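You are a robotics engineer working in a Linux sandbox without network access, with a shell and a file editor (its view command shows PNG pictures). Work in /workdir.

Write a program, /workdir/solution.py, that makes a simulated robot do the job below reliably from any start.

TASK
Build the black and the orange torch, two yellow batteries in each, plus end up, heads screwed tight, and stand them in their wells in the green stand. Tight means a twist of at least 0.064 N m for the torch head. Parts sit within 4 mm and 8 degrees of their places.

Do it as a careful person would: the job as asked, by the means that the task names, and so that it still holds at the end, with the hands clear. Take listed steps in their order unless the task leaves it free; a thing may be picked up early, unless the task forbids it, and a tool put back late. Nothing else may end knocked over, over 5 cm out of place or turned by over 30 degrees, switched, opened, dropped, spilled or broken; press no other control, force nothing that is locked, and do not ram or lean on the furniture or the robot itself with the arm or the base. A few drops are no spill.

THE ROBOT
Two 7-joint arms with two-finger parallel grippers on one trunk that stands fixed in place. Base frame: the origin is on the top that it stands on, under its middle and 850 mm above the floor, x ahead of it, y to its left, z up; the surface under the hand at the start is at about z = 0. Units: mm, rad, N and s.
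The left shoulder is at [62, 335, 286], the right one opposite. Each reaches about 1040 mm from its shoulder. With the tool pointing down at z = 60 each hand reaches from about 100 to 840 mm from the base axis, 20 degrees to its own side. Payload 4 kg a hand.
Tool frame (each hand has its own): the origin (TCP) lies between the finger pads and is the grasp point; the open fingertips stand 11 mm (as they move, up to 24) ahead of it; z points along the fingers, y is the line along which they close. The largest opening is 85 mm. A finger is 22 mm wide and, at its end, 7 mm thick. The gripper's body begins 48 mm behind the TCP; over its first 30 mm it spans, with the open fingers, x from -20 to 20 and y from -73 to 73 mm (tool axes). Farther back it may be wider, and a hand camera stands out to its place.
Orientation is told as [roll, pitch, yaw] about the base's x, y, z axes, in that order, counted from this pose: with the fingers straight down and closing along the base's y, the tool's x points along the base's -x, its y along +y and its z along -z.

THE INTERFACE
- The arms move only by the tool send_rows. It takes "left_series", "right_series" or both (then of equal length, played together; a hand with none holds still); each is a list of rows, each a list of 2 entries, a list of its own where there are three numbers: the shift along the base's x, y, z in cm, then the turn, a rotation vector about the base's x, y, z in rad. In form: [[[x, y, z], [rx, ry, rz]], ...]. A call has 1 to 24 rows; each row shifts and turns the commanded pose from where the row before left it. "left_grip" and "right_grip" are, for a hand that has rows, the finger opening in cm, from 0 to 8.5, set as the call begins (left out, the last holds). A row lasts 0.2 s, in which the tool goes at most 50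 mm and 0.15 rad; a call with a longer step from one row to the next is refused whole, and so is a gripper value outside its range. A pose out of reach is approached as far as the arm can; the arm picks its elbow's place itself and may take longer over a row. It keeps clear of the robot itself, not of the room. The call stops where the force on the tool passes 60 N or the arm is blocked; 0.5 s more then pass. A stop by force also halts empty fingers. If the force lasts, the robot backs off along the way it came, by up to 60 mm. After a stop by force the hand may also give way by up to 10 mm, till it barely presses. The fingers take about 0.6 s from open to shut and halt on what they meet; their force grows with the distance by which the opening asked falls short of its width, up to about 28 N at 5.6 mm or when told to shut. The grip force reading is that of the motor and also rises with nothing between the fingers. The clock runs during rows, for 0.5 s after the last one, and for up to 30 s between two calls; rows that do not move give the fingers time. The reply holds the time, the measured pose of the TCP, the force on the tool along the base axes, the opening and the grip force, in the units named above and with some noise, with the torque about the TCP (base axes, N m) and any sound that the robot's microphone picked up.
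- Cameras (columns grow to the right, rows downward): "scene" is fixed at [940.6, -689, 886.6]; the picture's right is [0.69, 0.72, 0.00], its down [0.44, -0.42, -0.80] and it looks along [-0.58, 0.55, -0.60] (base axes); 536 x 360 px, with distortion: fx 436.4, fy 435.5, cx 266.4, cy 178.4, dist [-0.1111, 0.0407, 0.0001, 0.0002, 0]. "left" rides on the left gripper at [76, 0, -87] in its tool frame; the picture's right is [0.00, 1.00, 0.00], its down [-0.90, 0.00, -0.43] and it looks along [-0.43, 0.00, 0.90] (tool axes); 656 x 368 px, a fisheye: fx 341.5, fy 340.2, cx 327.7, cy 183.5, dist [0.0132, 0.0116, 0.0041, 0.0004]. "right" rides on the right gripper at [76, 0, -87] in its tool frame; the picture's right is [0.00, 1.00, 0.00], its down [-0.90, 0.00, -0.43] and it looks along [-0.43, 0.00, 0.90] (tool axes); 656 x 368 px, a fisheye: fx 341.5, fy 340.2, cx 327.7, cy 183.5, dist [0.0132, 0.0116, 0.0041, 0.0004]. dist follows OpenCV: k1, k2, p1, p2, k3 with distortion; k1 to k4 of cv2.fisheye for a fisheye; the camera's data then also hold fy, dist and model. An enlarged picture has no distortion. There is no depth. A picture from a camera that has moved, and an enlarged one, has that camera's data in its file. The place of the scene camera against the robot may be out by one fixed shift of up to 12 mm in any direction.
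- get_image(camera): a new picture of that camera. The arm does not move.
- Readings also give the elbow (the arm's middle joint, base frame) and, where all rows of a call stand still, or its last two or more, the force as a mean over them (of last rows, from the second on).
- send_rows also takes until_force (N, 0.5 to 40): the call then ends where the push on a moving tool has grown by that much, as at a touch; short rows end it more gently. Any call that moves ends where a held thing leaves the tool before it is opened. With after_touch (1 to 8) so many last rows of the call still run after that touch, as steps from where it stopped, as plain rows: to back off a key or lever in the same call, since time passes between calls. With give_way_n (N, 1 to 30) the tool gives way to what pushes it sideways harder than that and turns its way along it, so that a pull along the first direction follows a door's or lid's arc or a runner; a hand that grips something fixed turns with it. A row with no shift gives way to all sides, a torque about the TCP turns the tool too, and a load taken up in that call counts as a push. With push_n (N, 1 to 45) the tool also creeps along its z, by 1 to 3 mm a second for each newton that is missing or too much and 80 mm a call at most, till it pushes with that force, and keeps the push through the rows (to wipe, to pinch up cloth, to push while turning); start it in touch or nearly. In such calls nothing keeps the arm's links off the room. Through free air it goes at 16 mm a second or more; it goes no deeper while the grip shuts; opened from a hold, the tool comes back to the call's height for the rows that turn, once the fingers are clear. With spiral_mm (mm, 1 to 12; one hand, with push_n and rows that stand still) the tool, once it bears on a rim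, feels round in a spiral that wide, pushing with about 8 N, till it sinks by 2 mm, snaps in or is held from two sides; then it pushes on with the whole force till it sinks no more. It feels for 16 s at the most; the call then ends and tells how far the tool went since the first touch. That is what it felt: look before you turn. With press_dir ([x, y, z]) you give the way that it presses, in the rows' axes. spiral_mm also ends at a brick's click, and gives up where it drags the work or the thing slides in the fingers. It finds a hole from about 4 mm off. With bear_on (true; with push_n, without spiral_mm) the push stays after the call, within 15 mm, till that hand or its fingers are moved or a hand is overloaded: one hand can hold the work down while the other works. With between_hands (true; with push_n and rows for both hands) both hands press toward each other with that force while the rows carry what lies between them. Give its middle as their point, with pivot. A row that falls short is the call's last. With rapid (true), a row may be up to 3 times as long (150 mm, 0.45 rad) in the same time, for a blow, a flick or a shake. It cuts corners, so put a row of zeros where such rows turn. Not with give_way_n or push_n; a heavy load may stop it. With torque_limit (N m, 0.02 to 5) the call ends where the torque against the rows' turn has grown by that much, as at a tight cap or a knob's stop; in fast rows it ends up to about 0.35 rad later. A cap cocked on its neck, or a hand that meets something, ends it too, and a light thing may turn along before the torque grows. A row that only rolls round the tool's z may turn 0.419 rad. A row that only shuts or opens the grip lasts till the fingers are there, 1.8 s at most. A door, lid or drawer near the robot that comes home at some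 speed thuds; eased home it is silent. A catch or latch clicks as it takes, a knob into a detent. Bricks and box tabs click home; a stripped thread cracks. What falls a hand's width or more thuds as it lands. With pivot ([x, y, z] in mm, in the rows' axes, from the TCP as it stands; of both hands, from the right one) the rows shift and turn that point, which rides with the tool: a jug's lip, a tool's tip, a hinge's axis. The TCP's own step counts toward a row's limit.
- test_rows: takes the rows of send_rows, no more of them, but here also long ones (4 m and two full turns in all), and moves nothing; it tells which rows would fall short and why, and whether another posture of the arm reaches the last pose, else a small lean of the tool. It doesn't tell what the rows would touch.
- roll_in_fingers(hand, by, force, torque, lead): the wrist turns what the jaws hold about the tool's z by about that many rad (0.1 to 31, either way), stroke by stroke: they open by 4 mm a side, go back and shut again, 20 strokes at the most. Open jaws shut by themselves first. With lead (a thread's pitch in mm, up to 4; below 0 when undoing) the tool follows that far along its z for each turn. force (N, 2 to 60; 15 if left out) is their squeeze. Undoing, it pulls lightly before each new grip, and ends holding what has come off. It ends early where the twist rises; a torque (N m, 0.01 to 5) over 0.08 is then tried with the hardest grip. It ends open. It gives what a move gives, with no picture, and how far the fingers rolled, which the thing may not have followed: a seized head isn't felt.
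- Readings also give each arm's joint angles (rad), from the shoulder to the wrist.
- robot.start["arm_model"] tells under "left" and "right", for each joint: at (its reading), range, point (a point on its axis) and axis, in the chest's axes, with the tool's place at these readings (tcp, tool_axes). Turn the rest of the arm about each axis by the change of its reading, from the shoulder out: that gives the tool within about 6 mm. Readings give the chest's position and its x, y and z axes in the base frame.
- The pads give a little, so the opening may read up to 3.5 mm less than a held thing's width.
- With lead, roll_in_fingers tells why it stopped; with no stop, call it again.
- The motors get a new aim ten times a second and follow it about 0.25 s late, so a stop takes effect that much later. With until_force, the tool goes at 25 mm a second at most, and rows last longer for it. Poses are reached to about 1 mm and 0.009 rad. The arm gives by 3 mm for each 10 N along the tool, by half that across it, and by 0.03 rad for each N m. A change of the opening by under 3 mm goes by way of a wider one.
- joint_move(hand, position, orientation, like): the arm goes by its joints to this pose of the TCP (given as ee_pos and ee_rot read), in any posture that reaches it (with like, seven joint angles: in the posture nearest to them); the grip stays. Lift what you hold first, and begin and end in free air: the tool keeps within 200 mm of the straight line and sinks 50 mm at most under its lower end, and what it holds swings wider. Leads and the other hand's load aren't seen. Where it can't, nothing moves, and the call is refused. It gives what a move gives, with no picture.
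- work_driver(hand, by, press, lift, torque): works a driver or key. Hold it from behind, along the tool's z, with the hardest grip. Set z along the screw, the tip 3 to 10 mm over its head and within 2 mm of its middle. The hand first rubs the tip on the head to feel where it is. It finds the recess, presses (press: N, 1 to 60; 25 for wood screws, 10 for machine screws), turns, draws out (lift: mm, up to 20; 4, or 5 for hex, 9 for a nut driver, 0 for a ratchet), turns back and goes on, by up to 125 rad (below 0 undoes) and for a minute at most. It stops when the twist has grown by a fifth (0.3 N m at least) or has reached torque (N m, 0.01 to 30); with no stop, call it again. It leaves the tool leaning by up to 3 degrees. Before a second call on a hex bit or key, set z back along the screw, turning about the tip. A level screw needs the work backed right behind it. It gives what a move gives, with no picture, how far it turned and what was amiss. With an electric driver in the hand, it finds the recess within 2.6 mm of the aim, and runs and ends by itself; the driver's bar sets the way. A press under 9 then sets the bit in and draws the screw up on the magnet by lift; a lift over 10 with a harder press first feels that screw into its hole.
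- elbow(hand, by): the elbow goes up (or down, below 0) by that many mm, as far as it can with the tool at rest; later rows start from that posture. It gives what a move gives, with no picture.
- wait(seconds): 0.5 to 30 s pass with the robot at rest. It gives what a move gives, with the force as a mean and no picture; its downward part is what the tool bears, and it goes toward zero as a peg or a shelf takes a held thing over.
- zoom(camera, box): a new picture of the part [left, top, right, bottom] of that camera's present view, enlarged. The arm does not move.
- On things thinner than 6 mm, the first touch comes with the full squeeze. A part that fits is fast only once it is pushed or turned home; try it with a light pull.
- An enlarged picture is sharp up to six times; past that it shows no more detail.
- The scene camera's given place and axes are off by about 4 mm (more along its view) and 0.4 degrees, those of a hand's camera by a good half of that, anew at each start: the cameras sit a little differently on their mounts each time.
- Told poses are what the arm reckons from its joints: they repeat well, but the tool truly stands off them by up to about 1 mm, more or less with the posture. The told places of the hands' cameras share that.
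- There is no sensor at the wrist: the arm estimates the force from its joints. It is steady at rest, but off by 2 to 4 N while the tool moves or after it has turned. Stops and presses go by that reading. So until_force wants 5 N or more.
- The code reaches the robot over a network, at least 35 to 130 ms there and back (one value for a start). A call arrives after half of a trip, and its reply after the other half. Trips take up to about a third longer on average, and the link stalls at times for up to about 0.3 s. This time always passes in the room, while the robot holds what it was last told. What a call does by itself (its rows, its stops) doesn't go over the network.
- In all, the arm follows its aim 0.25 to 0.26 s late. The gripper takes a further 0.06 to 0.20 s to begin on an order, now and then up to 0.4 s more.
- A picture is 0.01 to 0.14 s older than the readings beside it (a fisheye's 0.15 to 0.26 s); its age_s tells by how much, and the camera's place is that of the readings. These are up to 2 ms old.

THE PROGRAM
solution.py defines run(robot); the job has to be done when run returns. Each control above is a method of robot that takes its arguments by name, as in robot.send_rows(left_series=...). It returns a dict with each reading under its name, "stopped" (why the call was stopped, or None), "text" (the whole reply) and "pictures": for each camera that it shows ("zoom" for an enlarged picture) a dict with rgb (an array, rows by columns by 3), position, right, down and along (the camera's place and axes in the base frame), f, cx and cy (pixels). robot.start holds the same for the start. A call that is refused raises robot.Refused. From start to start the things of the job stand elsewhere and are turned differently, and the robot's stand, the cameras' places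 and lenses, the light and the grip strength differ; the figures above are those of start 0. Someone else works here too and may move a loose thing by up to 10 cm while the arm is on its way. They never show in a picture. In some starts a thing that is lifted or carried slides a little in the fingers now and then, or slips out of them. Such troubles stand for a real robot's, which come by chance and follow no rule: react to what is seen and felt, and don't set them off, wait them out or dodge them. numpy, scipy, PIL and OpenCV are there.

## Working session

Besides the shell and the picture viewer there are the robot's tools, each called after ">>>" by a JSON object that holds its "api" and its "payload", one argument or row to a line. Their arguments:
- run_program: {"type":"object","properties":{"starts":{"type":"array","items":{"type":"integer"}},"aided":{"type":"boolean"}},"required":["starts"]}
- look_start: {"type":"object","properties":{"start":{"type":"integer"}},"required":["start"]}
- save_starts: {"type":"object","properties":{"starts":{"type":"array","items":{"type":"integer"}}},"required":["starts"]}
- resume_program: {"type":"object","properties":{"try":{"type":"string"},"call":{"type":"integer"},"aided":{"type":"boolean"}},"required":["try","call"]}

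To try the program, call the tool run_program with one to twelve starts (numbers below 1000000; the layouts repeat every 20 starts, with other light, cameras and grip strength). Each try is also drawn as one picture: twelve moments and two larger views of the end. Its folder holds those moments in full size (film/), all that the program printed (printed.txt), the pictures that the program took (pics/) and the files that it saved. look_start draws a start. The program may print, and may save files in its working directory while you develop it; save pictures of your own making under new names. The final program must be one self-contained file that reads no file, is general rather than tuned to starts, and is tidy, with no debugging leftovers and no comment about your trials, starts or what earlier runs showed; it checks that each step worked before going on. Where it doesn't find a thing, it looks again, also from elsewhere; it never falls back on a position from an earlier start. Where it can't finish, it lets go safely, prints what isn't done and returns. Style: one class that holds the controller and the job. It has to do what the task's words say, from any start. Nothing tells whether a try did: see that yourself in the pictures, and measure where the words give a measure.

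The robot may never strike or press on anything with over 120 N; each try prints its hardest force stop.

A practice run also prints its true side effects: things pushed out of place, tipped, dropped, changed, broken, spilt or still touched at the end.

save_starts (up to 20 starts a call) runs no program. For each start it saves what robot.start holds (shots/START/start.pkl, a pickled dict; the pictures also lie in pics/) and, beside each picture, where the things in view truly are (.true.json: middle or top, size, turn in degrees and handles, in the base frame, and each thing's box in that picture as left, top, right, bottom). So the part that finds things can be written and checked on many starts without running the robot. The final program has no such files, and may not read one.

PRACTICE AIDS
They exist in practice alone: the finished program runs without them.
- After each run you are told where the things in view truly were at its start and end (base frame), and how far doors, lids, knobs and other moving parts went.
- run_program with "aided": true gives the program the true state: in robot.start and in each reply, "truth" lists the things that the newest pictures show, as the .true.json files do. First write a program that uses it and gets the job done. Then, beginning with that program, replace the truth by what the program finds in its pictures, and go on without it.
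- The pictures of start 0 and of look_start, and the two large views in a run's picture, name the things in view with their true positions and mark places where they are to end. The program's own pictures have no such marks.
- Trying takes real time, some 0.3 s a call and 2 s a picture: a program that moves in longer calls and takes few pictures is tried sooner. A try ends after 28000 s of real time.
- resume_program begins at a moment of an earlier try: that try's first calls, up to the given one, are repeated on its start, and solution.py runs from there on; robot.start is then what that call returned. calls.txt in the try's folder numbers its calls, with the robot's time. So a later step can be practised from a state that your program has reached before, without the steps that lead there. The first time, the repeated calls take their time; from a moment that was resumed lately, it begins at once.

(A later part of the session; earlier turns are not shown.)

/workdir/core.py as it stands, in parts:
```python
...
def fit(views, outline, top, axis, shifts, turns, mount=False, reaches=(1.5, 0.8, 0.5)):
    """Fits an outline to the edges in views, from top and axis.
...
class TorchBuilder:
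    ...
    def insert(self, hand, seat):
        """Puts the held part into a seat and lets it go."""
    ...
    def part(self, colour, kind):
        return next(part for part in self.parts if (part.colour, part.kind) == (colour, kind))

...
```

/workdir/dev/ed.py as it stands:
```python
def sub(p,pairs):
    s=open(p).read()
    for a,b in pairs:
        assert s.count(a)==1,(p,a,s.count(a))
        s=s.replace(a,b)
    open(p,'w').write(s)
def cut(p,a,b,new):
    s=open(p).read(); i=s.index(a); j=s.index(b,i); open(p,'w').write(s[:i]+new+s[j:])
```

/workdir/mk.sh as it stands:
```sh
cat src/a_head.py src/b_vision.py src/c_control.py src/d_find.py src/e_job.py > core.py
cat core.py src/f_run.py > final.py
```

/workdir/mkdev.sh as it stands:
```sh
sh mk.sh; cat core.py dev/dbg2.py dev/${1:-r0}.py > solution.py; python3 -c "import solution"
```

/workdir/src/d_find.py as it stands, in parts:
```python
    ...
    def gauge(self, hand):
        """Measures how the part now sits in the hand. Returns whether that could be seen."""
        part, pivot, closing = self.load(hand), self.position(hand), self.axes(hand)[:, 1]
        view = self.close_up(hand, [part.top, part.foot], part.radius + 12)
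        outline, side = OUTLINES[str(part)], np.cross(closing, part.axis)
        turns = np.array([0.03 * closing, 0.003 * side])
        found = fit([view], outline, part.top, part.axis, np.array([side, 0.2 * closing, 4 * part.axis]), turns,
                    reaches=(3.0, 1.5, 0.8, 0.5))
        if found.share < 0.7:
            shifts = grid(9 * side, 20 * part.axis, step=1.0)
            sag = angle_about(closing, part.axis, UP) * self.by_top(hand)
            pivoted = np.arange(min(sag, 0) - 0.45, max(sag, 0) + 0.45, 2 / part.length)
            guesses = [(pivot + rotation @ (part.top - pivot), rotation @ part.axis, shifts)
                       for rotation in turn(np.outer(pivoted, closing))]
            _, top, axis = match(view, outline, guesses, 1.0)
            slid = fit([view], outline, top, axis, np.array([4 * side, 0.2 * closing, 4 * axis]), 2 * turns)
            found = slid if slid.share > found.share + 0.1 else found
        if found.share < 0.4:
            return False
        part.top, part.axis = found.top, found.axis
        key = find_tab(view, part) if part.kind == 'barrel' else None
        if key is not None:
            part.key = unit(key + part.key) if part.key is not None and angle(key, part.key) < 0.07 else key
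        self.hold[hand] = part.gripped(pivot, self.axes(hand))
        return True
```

```bash
cd /workdir && python3 - <<'E'
import sys; sys.path.insert(0,'dev')
from ed import *
sub('src/d_find.py',[("""        turns = np.array([0.03 * closing, 0.003 * side])
        found = fit([view], outline, part.top, part.axis, np.array([side, 0.2 * closing, 4 * part.axis]), turns,
""","""        turns = np.array([0.03 * closing, 0.01 * side])
        found = fit([view], outline, part.top, part.axis, np.array([side, 0.5 * closing, 4 * part.axis]), turns,
"""),
("np.array([4 * side, 0.2 * closing, 4 * axis]), 2 * turns)","np.array([4 * side, 0.5 * closing, 4 * axis]), 2 * turns)"),
("found = slid if slid.share > found.share + 0.1 else found","found = slid if slid.share > max(found.share + 0.1, 0.72) else found")])
E
sh mk.sh; cat dev/mock2.py; OMP_NUM_THREADS=1 timeout 560 python3 dev/mock2.py battery,head 0 40 2>&1 | tail -40
```

```text
"""fallen parts: how often does the planner get them to their seat?"""
from mock import *
import collections,io,contextlib
def scene(n,rng,kind):
    b=M(n); 
    with contextlib.redirect_stdout(io.StringIO()): b.survey()
    bar=b.part('black','barrel'); rim=lambda d,f: Seat('black rim',bar.top,bar.axis,d,f)
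    if kind=='battery': p=b.parts[rng.integers(4)]; seat=rim(24,False)
    if kind=='head': p=b.part('orange','head'); seat=rim(7.4,True)
    if kind=='barrel': p=b.part('orange','barrel'); seat=b.tube; b.parts.remove(bar); b.parts.remove(b.part('black','head'))
    if kind=='torch':
        p=b.part('black','head'); p.kind='torch'; p.top=bar.top; seat=b.wells['black']; b.parts.remove(bar)
    a,c=p.top*[1,1,0],seat.top*[1,1,0]
    while True:
        mid=a+(c-a)*rng.random()**1.5+[*rng.normal(0,45,2),min(p.radius,19) if kind=='torch' else p.radius]; az=rng.random()*7
        p.axis=np.array([np.cos(az),np.sin(az),0]); p.top=mid+p.axis*p.length/2; sp=p.spheres()/[1,1,1,1.1]
        if box_gaps(sp,np.vstack([b.boxes[b.boxes[:,7]>5],MOUNTS]))>0 and sphere_gaps(sp,np.concatenate(b.loose_spheres([p])))>0: break
    return b,p,seat
M.examine=lambda s,h,p: setattr(p,'key',around(UP,12)[s.rng.integers(12)]) if p.kind=='barrel' and p.key is None and not p.lying else None
def g(s,h):
    o=s.hold[h]
    if o.kind=='barrel' and o.key is None and dot(unit(s.camera[h]['eye']-o.top),o.axis)>.25: o.key=around(o.axis,12)[s.rng.integers(12)]
    return True
M.gauge=g
core.find_tab=lambda v,b: across(np.array([-1,-.15,0]),b.axis) if b.colour=='black' else around(b.axis,12)[np.random.randint(12)]
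old=M.search
def search(s,w):
    if len(w)==1: raise Missing('lost')
    old(s,w)
M.search=search
if __name__=='__main__':
  for kind in sys.argv[1].split(','):
    C=collections.Counter()
    for k in range(int(sys.argv[2]),int(sys.argv[3])):
        rng=np.random.default_rng(k); b,p,seat=scene(k%20,rng,kind); b.rng=rng; mid=p.middle; ax=p.axis; f=io.StringIO(); t=time.process_time()
        try:
            with contextlib.redirect_stdout(f): b.bring(p,seat,lambda:True)
            ok='ok'
        except Trouble as e: ok='FAIL'
        key=ok+' '+' '.join(x.split(':')[-1][1:].replace('-0','0') if ':' in x else x for x in b.notes if 'fake' not in x); C[key]+=1
        if ok!='ok' or f.getvalue(): print(kind,k,ok,(mid-[*OFF[k%20],0]).round(),ax.round(1),OFF[k%20],key[:40],list(dict.fromkeys(f.getvalue().split('\n')))[:3],'cpu %.0f'%(time.process_time()-t))
    print(kind,C.most_common())
battery [('ok 60', 7), ('ok 90', 6), ('ok -90 0', 6), ('ok -45', 5), ('ok 135 0', 5), ('ok -60', 5), ('ok -75', 2), ('ok 75', 2), ('ok -100 (lay ends) 60', 1), ('ok 90 0', 1)]
head [('ok 60', 13), ('ok 90', 6), ('ok 105 0', 3), ('ok -60', 3), ('ok -45', 3), ('ok 45', 2), ('ok -75', 2), ('ok -90 (lay ends) 90 0', 1), ('ok -90 (lay ends) 90', 1), ('ok -105 0', 1), ('ok 135 0', 1), ('ok 90 0', 1), ('ok -90 0', 1), ('ok 75', 1), ('ok 120 0', 1)]
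```

```bash
cd /workdir && OMP_NUM_THREADS=1 timeout 560 python3 dev/mock2.py barrel,torch 0 30 2>&1 | tail -20; rm -rf src_bak4; cp -r src src_bak4; sh mkdev.sh
```

```text
barrel [('ok 90 (down) 0', 5), ('ok 60 (down) 0', 3), ('ok 135 0', 3), ('ok -60', 2), ('ok 105 0', 2), ('ok -90 0', 2), ('ok 120 0', 2), ('ok -75 (down) 0', 2), ('ok -45 (down) 0', 1), ('ok -120 0 (down) 0', 1), ('ok 75 (down) 45', 1), ('ok -75 (down) 15', 1), ('ok 90 (down) 30', 1), ('ok 90 0', 1), ('ok 90 0 (down) 0', 1), ('ok 90 (down) 15', 1), ('ok -105 0', 1)]
torch 3 FAIL [323. -54.  19.] [ 0.7 -0.7  0. ] (0, 0) FAIL  ['no hand can grip the black torch', ''] cpu 0
torch 22 FAIL [262.  78.  19.] [-1.  -0.2  0. ] (50, -150) FAIL  ['no hand can grip the black torch', ''] cpu 0
torch [('ok 135 0', 5), ('ok -90 0', 5), ('ok 90 0', 4), ('ok -45', 3), ('ok 60', 3), ('ok 120 0', 2), ('FAIL ', 2), ('ok 75', 2), ('ok 105 0', 1), ('ok -150 0', 1), ('ok -90 0 (down) 0', 1), ('ok -60', 1)]
```

>>> {"api": "run_program", "payload": {
  "starts": [57,62,68,71,72,73,74,75,76,77,78,79],
  "aided": true
}}

```text
start 57: the program ran to its end; ended at 91 s after 77 calls; force stops 0; side effects: none; picture: runs/019_start57/film.png
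truly, at the start (base frame, mm): torch barrel middle [388.0, 170.0, 162.0], turned -81.0 degrees; long life battery middle [168.0, 87.0, 25.0], turned 39.0 degrees; long life battery middle [249.0, -134.0, 25.0], turned -178.0 degrees; torch barrel middle [214.0, -53.0, 61.0], turned 52.0 degrees; long life battery middle [295.0, -174.0, 25.0], turned -2.0 degrees; long life battery middle [348.0, -142.0, 25.0], turned -109.0 degrees; torch head middle [373.0, 77.0, 51.0], turned -90.0 degrees; torch head middle [253.0, -247.0, 15.0], turned -59.0 degrees; black torch switch middle [370.0, 165.0, 181.0], slid to -0.0 (shut 0.0, open 7.0); optical fibre middle [359.0, 209.0, 106.0]; optical fibre middle [422.0, 174.0, 97.0]; torch head middle [550.0, -408.0, 135.0], turned -82.0 degrees; sprung fixture plate middle [374.0, 145.0, 57.0], slid to -0.0 (shut 0.0, open 4.0); alkaline battery middle [347.0, -346.0, 29.0], turned -40.0 degrees; rechargeable battery middle [295.0, -344.0, 29.0], turned -90.0 degrees; torch head middle [550.0, -473.0, 135.0], turned -102.0 degrees
truly, at the end (base frame, mm): torch barrel middle [388.0, 170.0, 162.0], turned -81.0 degrees; long life battery middle [388.0, 172.0, 145.0], turned 65.0 degrees; long life battery middle [249.0, -134.0, 25.0], turned -178.0 degrees; torch barrel middle [214.0, -53.0, 61.0], turned 52.0 degrees; long life battery middle [295.0, -174.0, 25.0], turned -2.0 degrees; long life battery middle [348.0, -142.0, 25.0], turned -109.0 degrees; torch head middle [373.0, 77.0, 51.0], turned -90.0 degrees; torch head middle [253.0, -247.0, 15.0], turned -59.0 degrees; black torch switch middle [370.0, 165.0, 181.0], slid to 0.0 (shut 0.0, open 7.0); optical fibre middle [359.0, 209.0, 106.0]; optical fibre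 middle [422.0, 174.0, 97.0]; sprung fixture plate middle [374.0, 145.0, 57.0], slid to -0.0 (shut 0.0, open 4.0); tester contact slider middle [280.0, -577.0, 40.0], slid to 30.0 (shut 0.0, open 30.0); battery test button middle [242.0, -570.0, 26.0], slid to -0.0 (shut 0.0, open 3.0); battery tester middle [267.0, -535.0, 24.0], turned -90.0 degrees; blackened torch bulb middle [415.0, -550.0, 19.0], turned -90.0 degrees
truly, parts that move: black torch switch slides from 0 (shut) to 7 (open) mm: -0 at the start, -0 to -0 on the way, 0 at the end; sprung fixture plate slides from 0 (shut) to 4 (open) mm: -0 at the start, -0 to -0 on the way, -0 at the end; red torch switch slides from 0 (shut) to 7 (open) mm: 0 at the start, 0 to 0 on the way, 0 at the end; tester contact slider slides from 0 (shut) to 30 (open) mm: 30 at the start, 30 to 30 on the way, 30 at the end; battery test button slides from 0 (shut) to 3 (open) mm: -0 at the start, -0 to -0 on the way, -0 at the end; limit switch roller lever turns from 0 (shut) to 9 (open) degrees: -0 at the start, -0 to -0 on the way, -0 at the end; orange torch switch slides from 0 (shut) to 7 (open) mm: 0 at the start, 0 to 0 on the way, 0 at the end
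#77 Traceback (most recent call last):
  File "solution.py", line 1942, in run
    b.work()
    ~~~~~~^^
  File "solution.py", line 1822, in work
    steps[0][1](*steps[0][2])
    ~~~~~~~~~~~^^^^^^^^^^^^^^
  File "solution.py", line 1911, in f
    r = inner(self, *a, **k)
  File "solution.py", line 1755, in load_batteries
    self.bring(battery, Seat(colour + ' rim', barrel.top, barrel.axis, 50 - FING

start 62: the program ran to its end; ended at 150 s after 119 calls; force stops 0; side effects: none; picture: runs/019_start62/film.png
truly, at the start (base frame, mm): torch barrel middle [388.0, 120.0, 162.0], turned -81.0 degrees; long life battery middle [209.0, -205.0, 25.0], turned 78.0 degrees; long life battery middle [401.0, -267.0, 25.0], turned -93.0 degrees; torch barrel middle [228.0, -124.0, 61.0], turned 7.0 degrees; long life battery middle [29.0, -126.0, 25.0], turned 64.0 degrees; long life battery middle [285.0, 50.0, 25.0], turned 89.0 degrees; torch head middle [373.0, 27.0, 51.0], turned -90.0 degrees; torch head middle [273.0, -277.0, 15.0], turned -61.0 degrees; black torch switch middle [370.0, 115.0, 181.0], slid to -0.0 (shut 0.0, open 7.0); torch head middle [550.0, -458.0, 135.0], turned -82.0 degrees; optical fibre middle [422.0, 124.0, 97.0]; torch head middle [550.0, -523.0, 135.0], turned -102.0 degrees; alkaline battery middle [347.0, -396.0, 29.0], turned -40.0 degrees; torch middle [549.0, -458.0, 69.0], turned -82.0 degrees; red torch switch middle [531.0, -519.0, 87.0], slid to 0.0 (shut 0.0, open 7.0); optical fibre middle [358.0, 159.0, 106.0]
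truly, at the end (base frame, mm): torch barrel middle [388.0, 120.0, 162.0], turned -81.0 degrees; long life battery middle [209.0, -205.0, 25.0], turned 78.0 degrees; long life battery middle [401.0, -267.0, 25.0], turned -93.0 degrees; torch barrel middle [228.0, -124.0, 61.0], turned 7.0 degrees; long life battery middle [29.0, -126.0, 25.0], turned 64.0 degrees; long life battery middle [387.0, 122.0, 145.0], turned 87.0 degrees; torch head middle [373.0, 27.0, 51.0], turned -90.0 degrees; torch head middle [273.0, -277.0, 15.0], turned -61.0 degrees; black torch switch middle [370.0, 115.0, 181.0], slid to 0.0 (shut 0.0, open 7.0); optical fibre middle [358.0, 159.0, 106.0]; optical fibre middle [422.0, 124.0, 97.0]; sprung fixture plate middle [374.0, 95.0, 57.0], slid to -0.0 (shut 0.0, open 4.0); tester contact slider middle [280.0, -627.0, 40.0], slid to 30.0 (shut 0.0, open 30.0); battery test button middle [242.0, -620.0, 26.0], slid to -0.0 (shut 0.0, open 3.0); battery tester middle [267.0, -585.0, 24.0], turned -90.0 degrees; rechargeable battery middle [295.0, -451.0, 29.0], turned -65.0 degrees
truly, parts that move: black torch switch slides from 0 (shut) to 7 (open) mm: -0 at the start, -0 to -0 on the way, 0 at the end; red torch switch slides from 0 (shut) to 7 (open) mm: 0 at the start, 0 to 0 on the way, 0 at the end; sprung fixture plate slides from 0 (shut) to 4 (open) mm: -0 at the start, -0 to -0 on the way, -0 at the end; orange torch switch slides from 0 (shut) to 7 (open) mm: 0 at the start, 0 to 0 on the way, 0 at the end; blue torch switch slides from 0 (shut) to 7 (open) mm: 0 at the start, 0 to 0 on the way, 0 at the end; tester contact slider slides from 0 (shut) to 30 (open) mm: 30 at the start, 30 to 30 on the way, 30 at the end; battery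 test button slides from 0 (shut) to 3 (open) mm: -0 at the start, -0 to -0 on the way, -0 at the end; limit switch roller lever turns from 0 (shut) to 9 (open) degrees: -0 at the start, -0 to -0 on the way, -0 at the end
#74 the yellow battery slipped from the left hand
#77 the yellow battery is not where it was
#90 the left hand met something beside the yellow battery
#119 Traceback (most recent call last):
  File "solution.py", line 1942, in run
    b.work()
    ~~~~~~^^
  File "solution.py", line 1822, in work
    steps[0][1](*steps[0][2])
    ~~~~~~~~~~~^^^^^^^^^^^^^^
  File "solution.py", line 1911, in f
    r = inner(self, *a, **k)
  File "solution.py", line 1755, in load_batteries
    self.bring(battery, Seat(colour + ' rim', barrel.top, barrel.axis, 50 - FING

start 68: the program ran to its end; ended at 90 s after 70 calls; force stops 0; side effects: none; picture: runs/019_start68/film.png
truly, at the start (base frame, mm): torch barrel middle [338.0, 270.0, 162.0], turned -81.0 degrees; long life battery middle [474.0, 6.0, 25.0], turned -96.0 degrees; long life battery middle [207.0, 262.0, 25.0], turned 89.0 degrees; torch barrel middle [74.0, -69.0, 61.0], turned 121.0 degrees; long life battery middle [186.0, 198.0, 25.0], turned -39.0 degrees; long life battery middle [150.0, 45.0, 25.0], turned -2.0 degrees; torch head middle [323.0, 177.0, 51.0], turned -90.0 degrees; torch head middle [153.0, -151.0, 15.0], turned -87.0 degrees; optical fibre middle [350.0, 48.0, 60.0]; optical fibre middle [439.0, -48.0, 56.0]; black torch switch middle [320.0, 265.0, 181.0], slid to -0.0 (shut 0.0, open 7.0); limit switch roller lever middle [293.0, 115.0, 26.0], turned to -0.0 degrees (shut 0.0, open 9.0); torch bulb middle [565.0, -43.0, 40.0], turned 160.0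 degrees; optical fibre middle [372.0, 274.0, 97.0]; banana plug middle [448.0, 159.0, 6.0], turned -62.0 degrees; sprung fixture plate middle [324.0, 245.0, 57.0], slid to -0.0 (shut 0.0, open 4.0)
truly, at the end (base frame, mm): torch barrel middle [338.0, 270.0, 162.0], turned -83.0 degrees; long life battery middle [474.0, 6.0, 25.0], turned -96.0 degrees; long life battery middle [338.0, 272.0, 145.0], turned 82.0 degrees; torch barrel middle [74.0, -69.0, 61.0], turned 121.0 degrees; long life battery middle [186.0, 198.0, 25.0], turned -39.0 degrees; long life battery middle [150.0, 45.0, 25.0], turned -2.0 degrees; torch head middle [323.0, 177.0, 51.0], turned -90.0 degrees; torch head middle [153.0, -151.0, 15.0], turned -87.0 degrees; black torch switch middle [321.0, 266.0, 181.0], slid to 0.0 (shut 0.0, open 7.0); optical fibre middle [309.0, 309.0, 106.0]; optical fibre middle [372.0, 274.0, 97.0]; sprung fixture plate middle [324.0, 245.0, 57.0], slid to -0.0 (shut 0.0, open 4.0); acrylic post middle [95.0, 566.0, 39.0], turned -90.0 degrees; acrylic post middle [95.0, 614.0, 39.0], turned -90.0 degrees; optical fibre middle [350.0, 48.0, 60.0]; post holder middle [95.0, 590.0, 10.0], turned -90.0 degrees
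truly, parts that move: black torch switch slides from 0 (shut) to 7 (open) mm: -0 at the start, -0 to -0 on the way, 0 at the end; limit switch roller lever turns from 0 (shut) to 9 (open) degrees: -0 at the start, -0 to -0 on the way, -0 at the end; sprung fixture plate slides from 0 (shut) to 4 (open) mm: -0 at the start, -0 to -0 on the way, -0 at the end; orange torch switch slides from 0 (shut) to 7 (open) mm: 0 at the start, 0 to 0 on the way, 0 at the end; blue torch switch slides from 0 (shut) to 7 (open) mm: 0 at the start, 0 to 0 on the way, 0 at the end; red torch switch slides from 0 (shut) to 7 (open) mm: 0 at the start, 0 to 0 on the way, 0 at the end; tester contact slider slides from 0 (shut) to 30 (open) mm: 30 at the start, 30 to 30 on the way, 30 at the end; battery test button slides from 0 (shut) to 3 (open) mm: -0 at the start, -0 to -0 on the way, -0 at the end
#70 Traceback (most recent call last):
  File "solution.py", line 1942, in run
    b.work()
    ~~~~~~^^
  File "solution.py", line 1822, in work
    steps[0][1](*steps[0][2])
    ~~~~~~~~~~~^^^^^^^^^^^^^^
  File "solution.py", line 1911, in f
    r = inner(self, *a, **k)
  File "solution.py", line 1755, in load_batteries
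    self.bring(battery, Seat(colour + ' rim', barrel.top, barrel.axis, 50 - FING

start 71: the program ran to its end; ended at 92 s after 79 calls; force stops 0; side effects: none; picture: runs/019_start71/film.png
truly, at the start (base frame, mm): torch barrel middle [338.0, 270.0, 162.0], turned -81.0 degrees; long life battery middle [326.0, -116.0, 25.0], turned 35.0 degrees; long life battery middle [83.0, -102.0, 25.0], turned -178.0 degrees; torch barrel middle [205.0, 28.0, 61.0], turned 143.0 degrees; long life battery middle [210.0, 198.0, 25.0], turned -113.0 degrees; long life battery middle [208.0, 114.0, 25.0], turned 5.0 degrees; torch head middle [323.0, 177.0, 51.0], turned -90.0 degrees; torch head middle [214.0, -84.0, 15.0], turned -60.0 degrees; inspection lamp switch middle [475.0, -98.0, 441.0], turned to -18.0 degrees (shut -18.0, open 18.0); black torch switch middle [320.0, 265.0, 181.0], slid to -0.0 (shut 0.0, open 7.0); optical fibre middle [372.0, 274.0, 97.0]; optical fibre middle [309.0, 309.0, 106.0]; optical fibre middle [439.0, -48.0, 56.0]; optical fibre middle [350.0, 48.0, 60.0]; orange torch switch middle [216.0, 43.0, 79.0], slid to 0.0 (shut 0.0, open 7.0); sprung fixture plate middle [324.0, 245.0, 57.0], slid to -0.0 (shut 0.0, open 4.0)
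truly, at the end (base frame, mm): torch barrel middle [338.0, 270.0, 162.0], turned -82.0 degrees; long life battery middle [326.0, -116.0, 25.0], turned 35.0 degrees; long life battery middle [83.0, -102.0, 25.0], turned -178.0 degrees; torch barrel middle [205.0, 28.0, 61.0], turned 143.0 degrees; long life battery middle [338.0, 272.0, 145.0], turned -90.0 degrees; long life battery middle [208.0, 114.0, 25.0], turned 5.0 degrees; torch head middle [323.0, 177.0, 51.0], turned -90.0 degrees; torch head middle [214.0, -84.0, 15.0], turned -60.0 degrees; black torch switch middle [321.0, 266.0, 181.0], slid to 0.0 (shut 0.0, open 7.0); optical fibre middle [309.0, 309.0, 106.0]; optical fibre middle [372.0, 274.0, 97.0]; sprung fixture plate middle [324.0, 245.0, 57.0], slid to -0.0 (shut 0.0, open 4.0); tester contact slider middle [230.0, -477.0, 40.0], slid to 30.0 (shut 0.0, open 30.0); torch head middle [500.0, -438.0, 135.0], turned -87.0 degrees; battery test button middle [192.0, -470.0, 26.0], slid to -0.0 (shut 0.0, open 3.0); blackened torch bulb middle [365.0, -450.0, 19.0], turned -90.0 degrees
truly, parts that move: inspection lamp switch turns from -18 (shut) to 18 (open) degrees: -18 at the start, -18 to -18 on the way, -18 at the end; black torch switch slides from 0 (shut) to 7 (open) mm: -0 at the start, -0 to -0 on the way, 0 at the end; orange torch switch slides from 0 (shut) to 7 (open) mm: 0 at the start, 0 to 0 on the way, 0 at the end; sprung fixture plate slides from 0 (shut) to 4 (open) mm: -0 at the start, -0 to -0 on the way, -0 at the end; limit switch roller lever turns from 0 (shut) to 9 (open) degrees: -0 at the start, -0 to -0 on the way, -0 at the end; blue torch switch slides from 0 (shut) to 7 (open) mm: 0 at the start, 0 to 0 on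 the way, 0 at the end; red torch switch slides from 0 (shut) to 7 (open) mm: 0 at the start, 0 to 0 on the way, 0 at the end; tester contact slider slides from 0 (shut) to 30 (open) mm: 30 at the start, 30 to 30 on the way, 30 at the end
#79 Traceback (most recent call last):
  File "solution.py", line 1942, in run
    b.work()
    ~~~~~~^^
  File "solution.py", line 1822, in work
    steps[0][1](*steps[0][2])
    ~~~~~~~~~~~^^^^^^^^^^^^^^
  File "solution.py", line 1911, in f
    r = inner(self, *a, **k)
  File "solution.py", line 1755, in load_batteries
    self.bring(battery, Seat(colour + ' rim', barrel.top, barrel.axis, 50 - FING

start 72: the program ran to its end; ended at 95 s after 82 calls; force stops 0; side effects: none; picture: runs/019_start72/film.png
truly, at the start (base frame, mm): torch barrel middle [388.0, 220.0, 162.0], turned -81.0 degrees; long life battery middle [538.0, 162.0, 25.0], turned 114.0 degrees; long life battery middle [121.0, -7.0, 25.0], turned 149.0 degrees; torch barrel middle [47.0, -109.0, 61.0], turned 66.0 degrees; long life battery middle [139.0, -204.0, 25.0], turned -114.0 degrees; long life battery middle [176.0, -69.0, 25.0], turned 141.0 degrees; torch head middle [373.0, 127.0, 51.0], turned -90.0 degrees; torch head middle [242.0, -157.0, 15.0], turned -32.0 degrees; black torch switch middle [370.0, 215.0, 181.0], slid to -0.0 (shut 0.0, open 7.0); optical fibre middle [422.0, 224.0, 97.0]; optical fibre middle [359.0, 259.0, 106.0]; sprung fixture plate middle [374.0, 195.0, 57.0], slid to -0.0 (shut 0.0, open 4.0); optical fibre middle [399.0, -2.0, 60.0]; limit switch roller lever middle [343.0, 65.0, 26.0], turned to -0.0 degrees (shut 0.0, open 9.0); banana plug middle [498.0, 109.0, 6.0], turned -62.0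 degrees; torch head middle [550.0, -358.0, 135.0], turned -82.0 degrees
truly, at the end (base frame, mm): torch barrel middle [388.0, 220.0, 162.0], turned -82.0 degrees; long life battery middle [387.0, 221.0, 145.0], turned 114.0 degrees; long life battery middle [121.0, -7.0, 25.0], turned 149.0 degrees; torch barrel middle [47.0, -109.0, 61.0], turned 66.0 degrees; long life battery middle [139.0, -204.0, 25.0], turned -114.0 degrees; long life battery middle [176.0, -69.0, 25.0], turned 141.0 degrees; torch head middle [373.0, 127.0, 51.0], turned -90.0 degrees; torch head middle [242.0, -157.0, 15.0], turned -32.0 degrees; black torch switch middle [371.0, 215.0, 181.0], slid to 0.0 (shut 0.0, open 7.0); optical fibre middle [359.0, 259.0, 106.0]; optical fibre middle [422.0, 224.0, 97.0]; sprung fixture plate middle [374.0, 195.0, 57.0], slid to -0.0 (shut 0.0, open 4.0); tester contact slider middle [280.0, -527.0, 40.0], slid to 30.0 (shut 0.0, open 30.0); battery test button middle [242.0, -520.0, 26.0], slid to -0.0 (shut 0.0, open 3.0); battery tester middle [267.0, -485.0, 24.0], turned -90.0 degrees; blackened torch bulb middle [415.0, -500.0, 19.0], turned -90.0 degrees
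truly, parts that move: black torch switch slides from 0 (shut) to 7 (open) mm: -0 at the start, -0 to -0 on the way, 0 at the end; sprung fixture plate slides from 0 (shut) to 4 (open) mm: -0 at the start, -0 to -0 on the way, -0 at the end; limit switch roller lever turns from 0 (shut) to 9 (open) degrees: -0 at the start, -0 to -0 on the way, -0 at the end; orange torch switch slides from 0 (shut) to 7 (open) mm: 0 at the start, 0 to 0 on the way, 0 at the end; blue torch switch slides from 0 (shut) to 7 (open) mm: 0 at the start, 0 to 0 on the way, 0 at the end; red torch switch slides from 0 (shut) to 7 (open) mm: 0 at the start, 0 to 0 on the way, 0 at the end; tester contact slider slides from 0 (shut) to 30 (open) mm: 30 at the start, 30 to 30 on the way, 30 at the end; battery test button slides from 0 (shut) to 3 (open) mm: -0 at the start, -0 to -0 on the way, -0 at the end
#82 Traceback (most recent call last):
  File "solution.py", line 1942, in run
    b.work()
    ~~~~~~^^
  File "solution.py", line 1822, in work
    steps[0][1](*steps[0][2])
    ~~~~~~~~~~~^^^^^^^^^^^^^^
  File "solution.py", line 1911, in f
    r = inner(self, *a, **k)
  File "solution.py", line 1755, in load_batteries
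    self.bring(battery, Seat(colour + ' rim', barrel.top, barrel.axis, 50 - FING

start 73: the program ran to its end; ended at 130 s after 102 calls; force stops 0; side effects: none; picture: runs/019_start73/film.png
truly, at the start (base frame, mm): torch barrel middle [388.0, 220.0, 162.0], turned -81.0 degrees; long life battery middle [165.0, -154.0, 25.0], turned -144.0 degrees; long life battery middle [112.0, -82.0, 25.0], turned 49.0 degrees; torch barrel middle [339.0, -97.0, 61.0], turned 88.0 degrees; long life battery middle [283.0, 161.0, 25.0], turned 21.0 degrees; long life battery middle [215.0, -183.0, 25.0], turned 16.0 degrees; torch head middle [373.0, 127.0, 51.0], turned -90.0 degrees; torch head middle [288.0, -170.0, 15.0], turned -36.0 degrees; inspection lamp switch middle [525.0, -148.0, 441.0], turned to -18.0 degrees (shut -18.0, open 18.0); black torch switch middle [370.0, 215.0, 181.0], slid to -0.0 (shut 0.0, open 7.0); optical fibre middle [359.0, 259.0, 106.0]; optical fibre middle [422.0, 224.0, 97.0]; optical fibre middle [399.0, -2.0, 60.0]; sprung fixture plate middle [374.0, 195.0, 57.0], slid to -0.0 (shut 0.0, open 4.0); torch head middle [550.0, -358.0, 135.0], turned -82.0 degrees; torch bulb middle [615.0, -93.0, 40.0], turned 160.0 degrees
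truly, at the end (base frame, mm): torch barrel middle [388.0, 220.0, 162.0], turned -80.0 degrees; long life battery middle [165.0, -154.0, 25.0], turned -144.0 degrees; long life battery middle [112.0, -82.0, 25.0], turned 49.0 degrees; torch barrel middle [339.0, -97.0, 61.0], turned 88.0 degrees; long life battery middle [388.0, 221.0, 145.0], turned -25.0 degrees; long life battery middle [215.0, -183.0, 25.0], turned 16.0 degrees; torch head middle [373.0, 127.0, 51.0], turned -90.0 degrees; torch head middle [288.0, -170.0, 15.0], turned -36.0 degrees; black torch switch middle [371.0, 214.0, 181.0], slid to 0.0 (shut 0.0, open 7.0); optical fibre middle [422.0, 224.0, 97.0]; optical fibre middle [359.0, 259.0, 106.0]; sprung fixture plate middle [374.0, 195.0, 57.0], slid to -0.0 (shut 0.0, open 4.0); limit switch roller lever middle [343.0, 65.0, 26.0], turned to -0.0 degrees (shut 0.0, open 9.0); banana plug middle [498.0, 109.0, 6.0], turned -62.0 degrees; acrylic post middle [145.0, 564.0, 39.0], turned -90.0 degrees; acrylic post middle [145.0, 516.0, 39.0], turned -90.0 degrees
truly, parts that move: inspection lamp switch turns from -18 (shut) to 18 (open) degrees: -18 at the start, -18 to -18 on the way, -18 at the end; black torch switch slides from 0 (shut) to 7 (open) mm: -0 at the start, -0 to -0 on the way, 0 at the end; sprung fixture plate slides from 0 (shut) to 4 (open) mm: -0 at the start, -0 to -0 on the way, -0 at the end; orange torch switch slides from 0 (shut) to 7 (open) mm: 0 at the start, 0 to 0 on the way, 0 at the end; limit switch roller lever turns from 0 (shut) to 9 (open) degrees: -0 at the start, -0 to -0 on the way, -0 at the end; blue torch switch slides from 0 (shut) to 7 (open) mm: 0 at the start, 0 to 0 on the way, 0 at the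 end; red torch switch slides from 0 (shut) to 7 (open) mm: 0 at the start, 0 to 0 on the way, 0 at the end; tester contact slider slides from 0 (shut) to 30 (open) mm: 30 at the start, 30 to 30 on the way, 30 at the end
#74 the right hand missed the yellow battery
#76 the yellow battery is not where it was
#102 Traceback (most recent call last):
  File "solution.py", line 1942, in run
    b.work()
    ~~~~~~^^
  File "solution.py", line 1822, in work
    steps[0][1](*steps[0][2])
    ~~~~~~~~~~~^^^^^^^^^^^^^^
  File "solution.py", line 1911, in f
    r = inner(self, *a, **k)
  File "solution.py", line 1755, in load_batteries
    self.bring(battery, Seat(colour + ' rim', barrel.top, barrel.axis, 50 - FING

start 74: the program ran to its end; ended at 90 s after 80 calls; force stops 0; side effects: none; picture: runs/019_start74/film.png
truly, at the start (base frame, mm): torch barrel middle [338.0, 220.0, 162.0], turned -81.0 degrees; long life battery middle [136.0, -183.0, 25.0], turned 17.0 degrees; long life battery middle [108.0, -66.0, 25.0], turned 117.0 degrees; torch barrel middle [252.0, -156.0, 61.0], turned 48.0 degrees; long life battery middle [217.0, 116.0, 25.0], turned -27.0 degrees; long life battery middle [326.0, -135.0, 25.0], turned 157.0 degrees; torch head middle [323.0, 127.0, 51.0], turned -90.0 degrees; torch head middle [242.0, -53.0, 15.0], turned -82.0 degrees; inspection lamp switch middle [475.0, -148.0, 441.0], turned to -18.0 degrees (shut -18.0, open 18.0); black torch switch middle [320.0, 215.0, 181.0], slid to -0.0 (shut 0.0, open 7.0); optical fibre middle [372.0, 224.0, 97.0]; optical fibre middle [309.0, 259.0, 106.0]; sprung fixture plate middle [324.0, 195.0, 57.0], slid to -0.0 (shut 0.0, open 4.0); orange torch switch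 middle [266.0, -169.0, 79.0], slid to 0.0 (shut 0.0, open 7.0); optical fibre middle [349.0, -2.0, 60.0]; banana plug middle [448.0, 109.0, 6.0], turned -62.0 degrees
truly, at the end (base frame, mm): torch barrel middle [338.0, 220.0, 162.0], turned -81.0 degrees; long life battery middle [136.0, -183.0, 25.0], turned 17.0 degrees; long life battery middle [108.0, -66.0, 25.0], turned 117.0 degrees; torch barrel middle [252.0, -156.0, 61.0], turned 48.0 degrees; long life battery middle [338.0, 222.0, 145.0], turned -26.0 degrees; long life battery middle [326.0, -135.0, 25.0], turned 157.0 degrees; torch head middle [323.0, 127.0, 51.0], turned -90.0 degrees; torch head middle [242.0, -53.0, 15.0], turned -82.0 degrees; black torch switch middle [320.0, 215.0, 181.0], slid to 0.0 (shut 0.0, open 7.0); optical fibre middle [309.0, 259.0, 106.0]; optical fibre middle [372.0, 224.0, 97.0]; sprung fixture plate middle [324.0, 195.0, 57.0], slid to -0.0 (shut 0.0, open 4.0); tester contact slider middle [230.0, -527.0, 40.0], slid to 30.0 (shut 0.0, open 30.0); torch head middle [500.0, -488.0, 135.0], turned -87.0 degrees; battery test button middle [192.0, -520.0, 26.0], slid to -0.0 (shut 0.0, open 3.0); blackened torch bulb middle [365.0, -500.0, 19.0], turned -90.0 degrees
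truly, parts that move: inspection lamp switch turns from -18 (shut) to 18 (open) degrees: -18 at the start, -18 to -18 on the way, -18 at the end; black torch switch slides from 0 (shut) to 7 (open) mm: -0 at the start, -0 to -0 on the way, 0 at the end; sprung fixture plate slides from 0 (shut) to 4 (open) mm: -0 at the start, -0 to -0 on the way, -0 at the end; orange torch switch slides from 0 (shut) to 7 (open) mm: 0 at the start, 0 to 0 on the way, 0 at the end; limit switch roller lever turns from 0 (shut) to 9 (open) degrees: -0 at the start, -0 to -0 on the way, -0 at the end; blue torch switch slides from 0 (shut) to 7 (open) mm: 0 at the start, 0 to 0 on the way, 0 at the end; red torch switch slides from 0 (shut) to 7 (open) mm: 0 at the start, 0 to 0 on the way, 0 at the end; tester contact slider slides from 0 (shut) to 30 (open) mm: 30 at the start, 30 to 30 on the way, 30 at the end
#80 Traceback (most recent call last):
  File "solution.py", line 1942, in run
    b.work()
    ~~~~~~^^
  File "solution.py", line 1822, in work
    steps[0][1](*steps[0][2])
    ~~~~~~~~~~~^^^^^^^^^^^^^^
  File "solution.py", line 1911, in f
    r = inner(self, *a, **k)
  File "solution.py", line 1755, in load_batteries
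    self.bring(battery, Seat(colour + ' rim', barrel.top, barrel.axis, 50 - FING

start 75: the program ran to its end; ended at 110 s after 86 calls; force stops 0; side effects: none; picture: runs/019_start75/film.png
truly, at the start (base frame, mm): torch barrel middle [388.0, 271.0, 162.0], turned -81.0 degrees; long life battery middle [92.0, 7.0, 25.0], turned 58.0 degrees; long life battery middle [243.0, -14.0, 25.0], turned 162.0 degrees; torch barrel middle [264.0, -159.0, 61.0], turned 175.0 degrees; long life battery middle [168.0, -1.0, 25.0], turned 172.0 degrees; long life battery middle [330.0, -108.0, 25.0], turned 88.0 degrees; torch head middle [373.0, 177.0, 51.0], turned -90.0 degrees; torch head middle [256.0, -81.0, 15.0], turned -80.0 degrees; inspection lamp switch middle [525.0, -98.0, 441.0], turned to -18.0 degrees (shut -18.0, open 18.0); black torch switch middle [370.0, 265.0, 181.0], slid to -0.0 (shut 0.0, open 7.0); optical fibre middle [358.0, 309.0, 106.0]; optical fibre middle [422.0, 274.0, 97.0]; orange torch switch middle [265.0, -140.0, 79.0], slid to 0.0 (shut 0.0, open 7.0); sprung fixture plate middle [374.0, 245.0, 57.0], slid to -0.0 (shut 0.0, open 4.0); limit switch roller lever middle [343.0, 116.0, 26.0], turned to -0.0 degrees (shut 0.0, open 9.0); torch head middle [550.0, -308.0, 135.0], turned -82.0 degrees
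truly, at the end (base frame, mm): torch barrel middle [388.0, 270.0, 162.0], turned -81.0 degrees; long life battery middle [92.0, 7.0, 25.0], turned 58.0 degrees; long life battery middle [388.0, 271.0, 145.0], turned -145.0 degrees; torch barrel middle [264.0, -159.0, 61.0], turned 175.0 degrees; long life battery middle [168.0, -1.0, 25.0], turned 172.0 degrees; long life battery middle [330.0, -108.0, 25.0], turned 88.0 degrees; torch head middle [373.0, 177.0, 51.0], turned -90.0 degrees; torch head middle [256.0, -81.0, 15.0], turned -80.0 degrees; black torch switch middle [371.0, 264.0, 181.0], slid to 0.0 (shut 0.0, open 7.0); optical fibre middle [358.0, 309.0, 106.0]; optical fibre middle [422.0, 274.0, 97.0]; sprung fixture plate middle [374.0, 245.0, 57.0], slid to -0.0 (shut 0.0, open 4.0); tester contact slider middle [280.0, -477.0, 40.0], slid to 30.0 (shut 0.0, open 30.0); battery test button middle [242.0, -470.0, 26.0], slid to -0.0 (shut 0.0, open 3.0); battery tester middle [268.0, -435.0, 24.0], turned -90.0 degrees; banana plug middle [498.0, 159.0, 6.0], turned -62.0 degrees
truly, parts that move: inspection lamp switch turns from -18 (shut) to 18 (open) degrees: -18 at the start, -18 to -18 on the way, -18 at the end; black torch switch slides from 0 (shut) to 7 (open) mm: -0 at the start, -0 to -0 on the way, 0 at the end; orange torch switch slides from 0 (shut) to 7 (open) mm: 0 at the start, 0 to 0 on the way, 0 at the end; sprung fixture plate slides from 0 (shut) to 4 (open) mm: -0 at the start, -0 to -0 on the way, -0 at the end; limit switch roller lever turns from 0 (shut) to 9 (open) degrees: -0 at the start, -0 to -0 on the way, -0 at the end; blue torch switch slides from 0 (shut) to 7 (open) mm: 0 at the start, 0 to 0 on the way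, 0 at the end; red torch switch slides from 0 (shut) to 7 (open) mm: 0 at the start, 0 to 0 on the way, 0 at the end; tester contact slider slides from 0 (shut) to 30 (open) mm: 30 at the start, 30 to 30 on the way, 30 at the end
#86 Traceback (most recent call last):
  File "solution.py", line 1942, in run
    b.work()
    ~~~~~~^^
  File "solution.py", line 1822, in work
    steps[0][1](*steps[0][2])
    ~~~~~~~~~~~^^^^^^^^^^^^^^
  File "solution.py", line 1911, in f
    r = inner(self, *a, **k)
  File "solution.py", line 1755, in load_batteries
    self.bring(battery, Seat(colour + ' rim', barrel.top, barrel.axis, 50 - FING

start 76: the program ran to its end; ended at 111 s after 89 calls; force stops 0; side effects: none; picture: runs/019_start76/film.png
truly, at the start (base frame, mm): torch barrel middle [388.0, 170.0, 162.0], turned -81.0 degrees; long life battery middle [263.0, -22.0, 25.0], turned 120.0 degrees; long life battery middle [314.0, -154.0, 25.0], turned 152.0 degrees; torch barrel middle [162.0, 92.0, 61.0], turned 134.0 degrees; long life battery middle [129.0, -193.0, 25.0], turned 150.0 degrees; long life battery middle [168.0, -23.0, 25.0], turned 95.0 degrees; torch head middle [373.0, 77.0, 51.0], turned -90.0 degrees; torch head middle [245.0, -145.0, 15.0], turned -81.0 degrees; inspection lamp switch middle [525.0, -198.0, 441.0], turned to -18.0 degrees (shut -18.0, open 18.0); black torch switch middle [370.0, 165.0, 181.0], slid to -0.0 (shut 0.0, open 7.0); optical fibre middle [422.0, 174.0, 97.0]; optical fibre middle [359.0, 209.0, 106.0]; torch head middle [550.0, -408.0, 135.0], turned -82.0 degrees; sprung fixture plate middle [374.0, 145.0, 57.0], slid to -0.0 (shut 0.0, open 4.0); torch head middle [550.0, -473.0, 135.0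], turned -102.0 degrees; alkaline battery middle [347.0, -346.0, 29.0], turned -40.0 degrees
truly, at the end (base frame, mm): torch barrel middle [388.0, 170.0, 162.0], turned -80.0 degrees; long life battery middle [388.0, 171.0, 145.0], turned 151.0 degrees; long life battery middle [314.0, -154.0, 25.0], turned 152.0 degrees; torch barrel middle [162.0, 92.0, 61.0], turned 134.0 degrees; long life battery middle [129.0, -193.0, 25.0], turned 150.0 degrees; long life battery middle [168.0, -23.0, 25.0], turned 95.0 degrees; torch head middle [373.0, 77.0, 51.0], turned -90.0 degrees; torch head middle [245.0, -145.0, 15.0], turned -81.0 degrees; black torch switch middle [371.0, 164.0, 181.0], slid to 0.0 (shut 0.0, open 7.0); optical fibre middle [359.0, 209.0, 106.0]; optical fibre middle [422.0, 174.0, 97.0]; sprung fixture plate middle [374.0, 145.0, 57.0], slid to -0.0 (shut 0.0, open 4.0); tester contact slider middle [280.0, -577.0, 40.0], slid to 30.0 (shut 0.0, open 30.0); battery test button middle [242.0, -570.0, 26.0], slid to -0.0 (shut 0.0, open 3.0); battery tester middle [267.0, -535.0, 24.0], turned -90.0 degrees; optical fibre middle [399.0, -52.0, 60.0]
truly, parts that move: inspection lamp switch turns from -18 (shut) to 18 (open) degrees: -18 at the start, -18 to -18 on the way, -18 at the end; black torch switch slides from 0 (shut) to 7 (open) mm: -0 at the start, -0 to -0 on the way, 0 at the end; sprung fixture plate slides from 0 (shut) to 4 (open) mm: -0 at the start, -0 to -0 on the way, -0 at the end; orange torch switch slides from 0 (shut) to 7 (open) mm: 0 at the start, 0 to 0 on the way, 0 at the end; blue torch switch slides from 0 (shut) to 7 (open) mm: 0 at the start, 0 to 0 on the way, 0 at the end; red torch switch slides from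 0 (shut) to 7 (open) mm: 0 at the start, 0 to 0 on the way, 0 at the end; tester contact slider slides from 0 (shut) to 30 (open) mm: 30 at the start, 30 to 30 on the way, 30 at the end; battery test button slides from 0 (shut) to 3 (open) mm: -0 at the start, -0 to -0 on the way, -0 at the end
#89 Traceback (most recent call last):
  File "solution.py", line 1942, in run
    b.work()
    ~~~~~~^^
  File "solution.py", line 1822, in work
    steps[0][1](*steps[0][2])
    ~~~~~~~~~~~^^^^^^^^^^^^^^
  File "solution.py", line 1911, in f
    r = inner(self, *a, **k)
  File "solution.py", line 1755, in load_batteries
    self.bring(battery, Seat(colour + ' rim', barrel.top, barrel.axis, 50 - FING

start 77: the program ran to its end; ended at 86 s after 76 calls; force stops 0; side effects: none; picture: runs/019_start77/film.png
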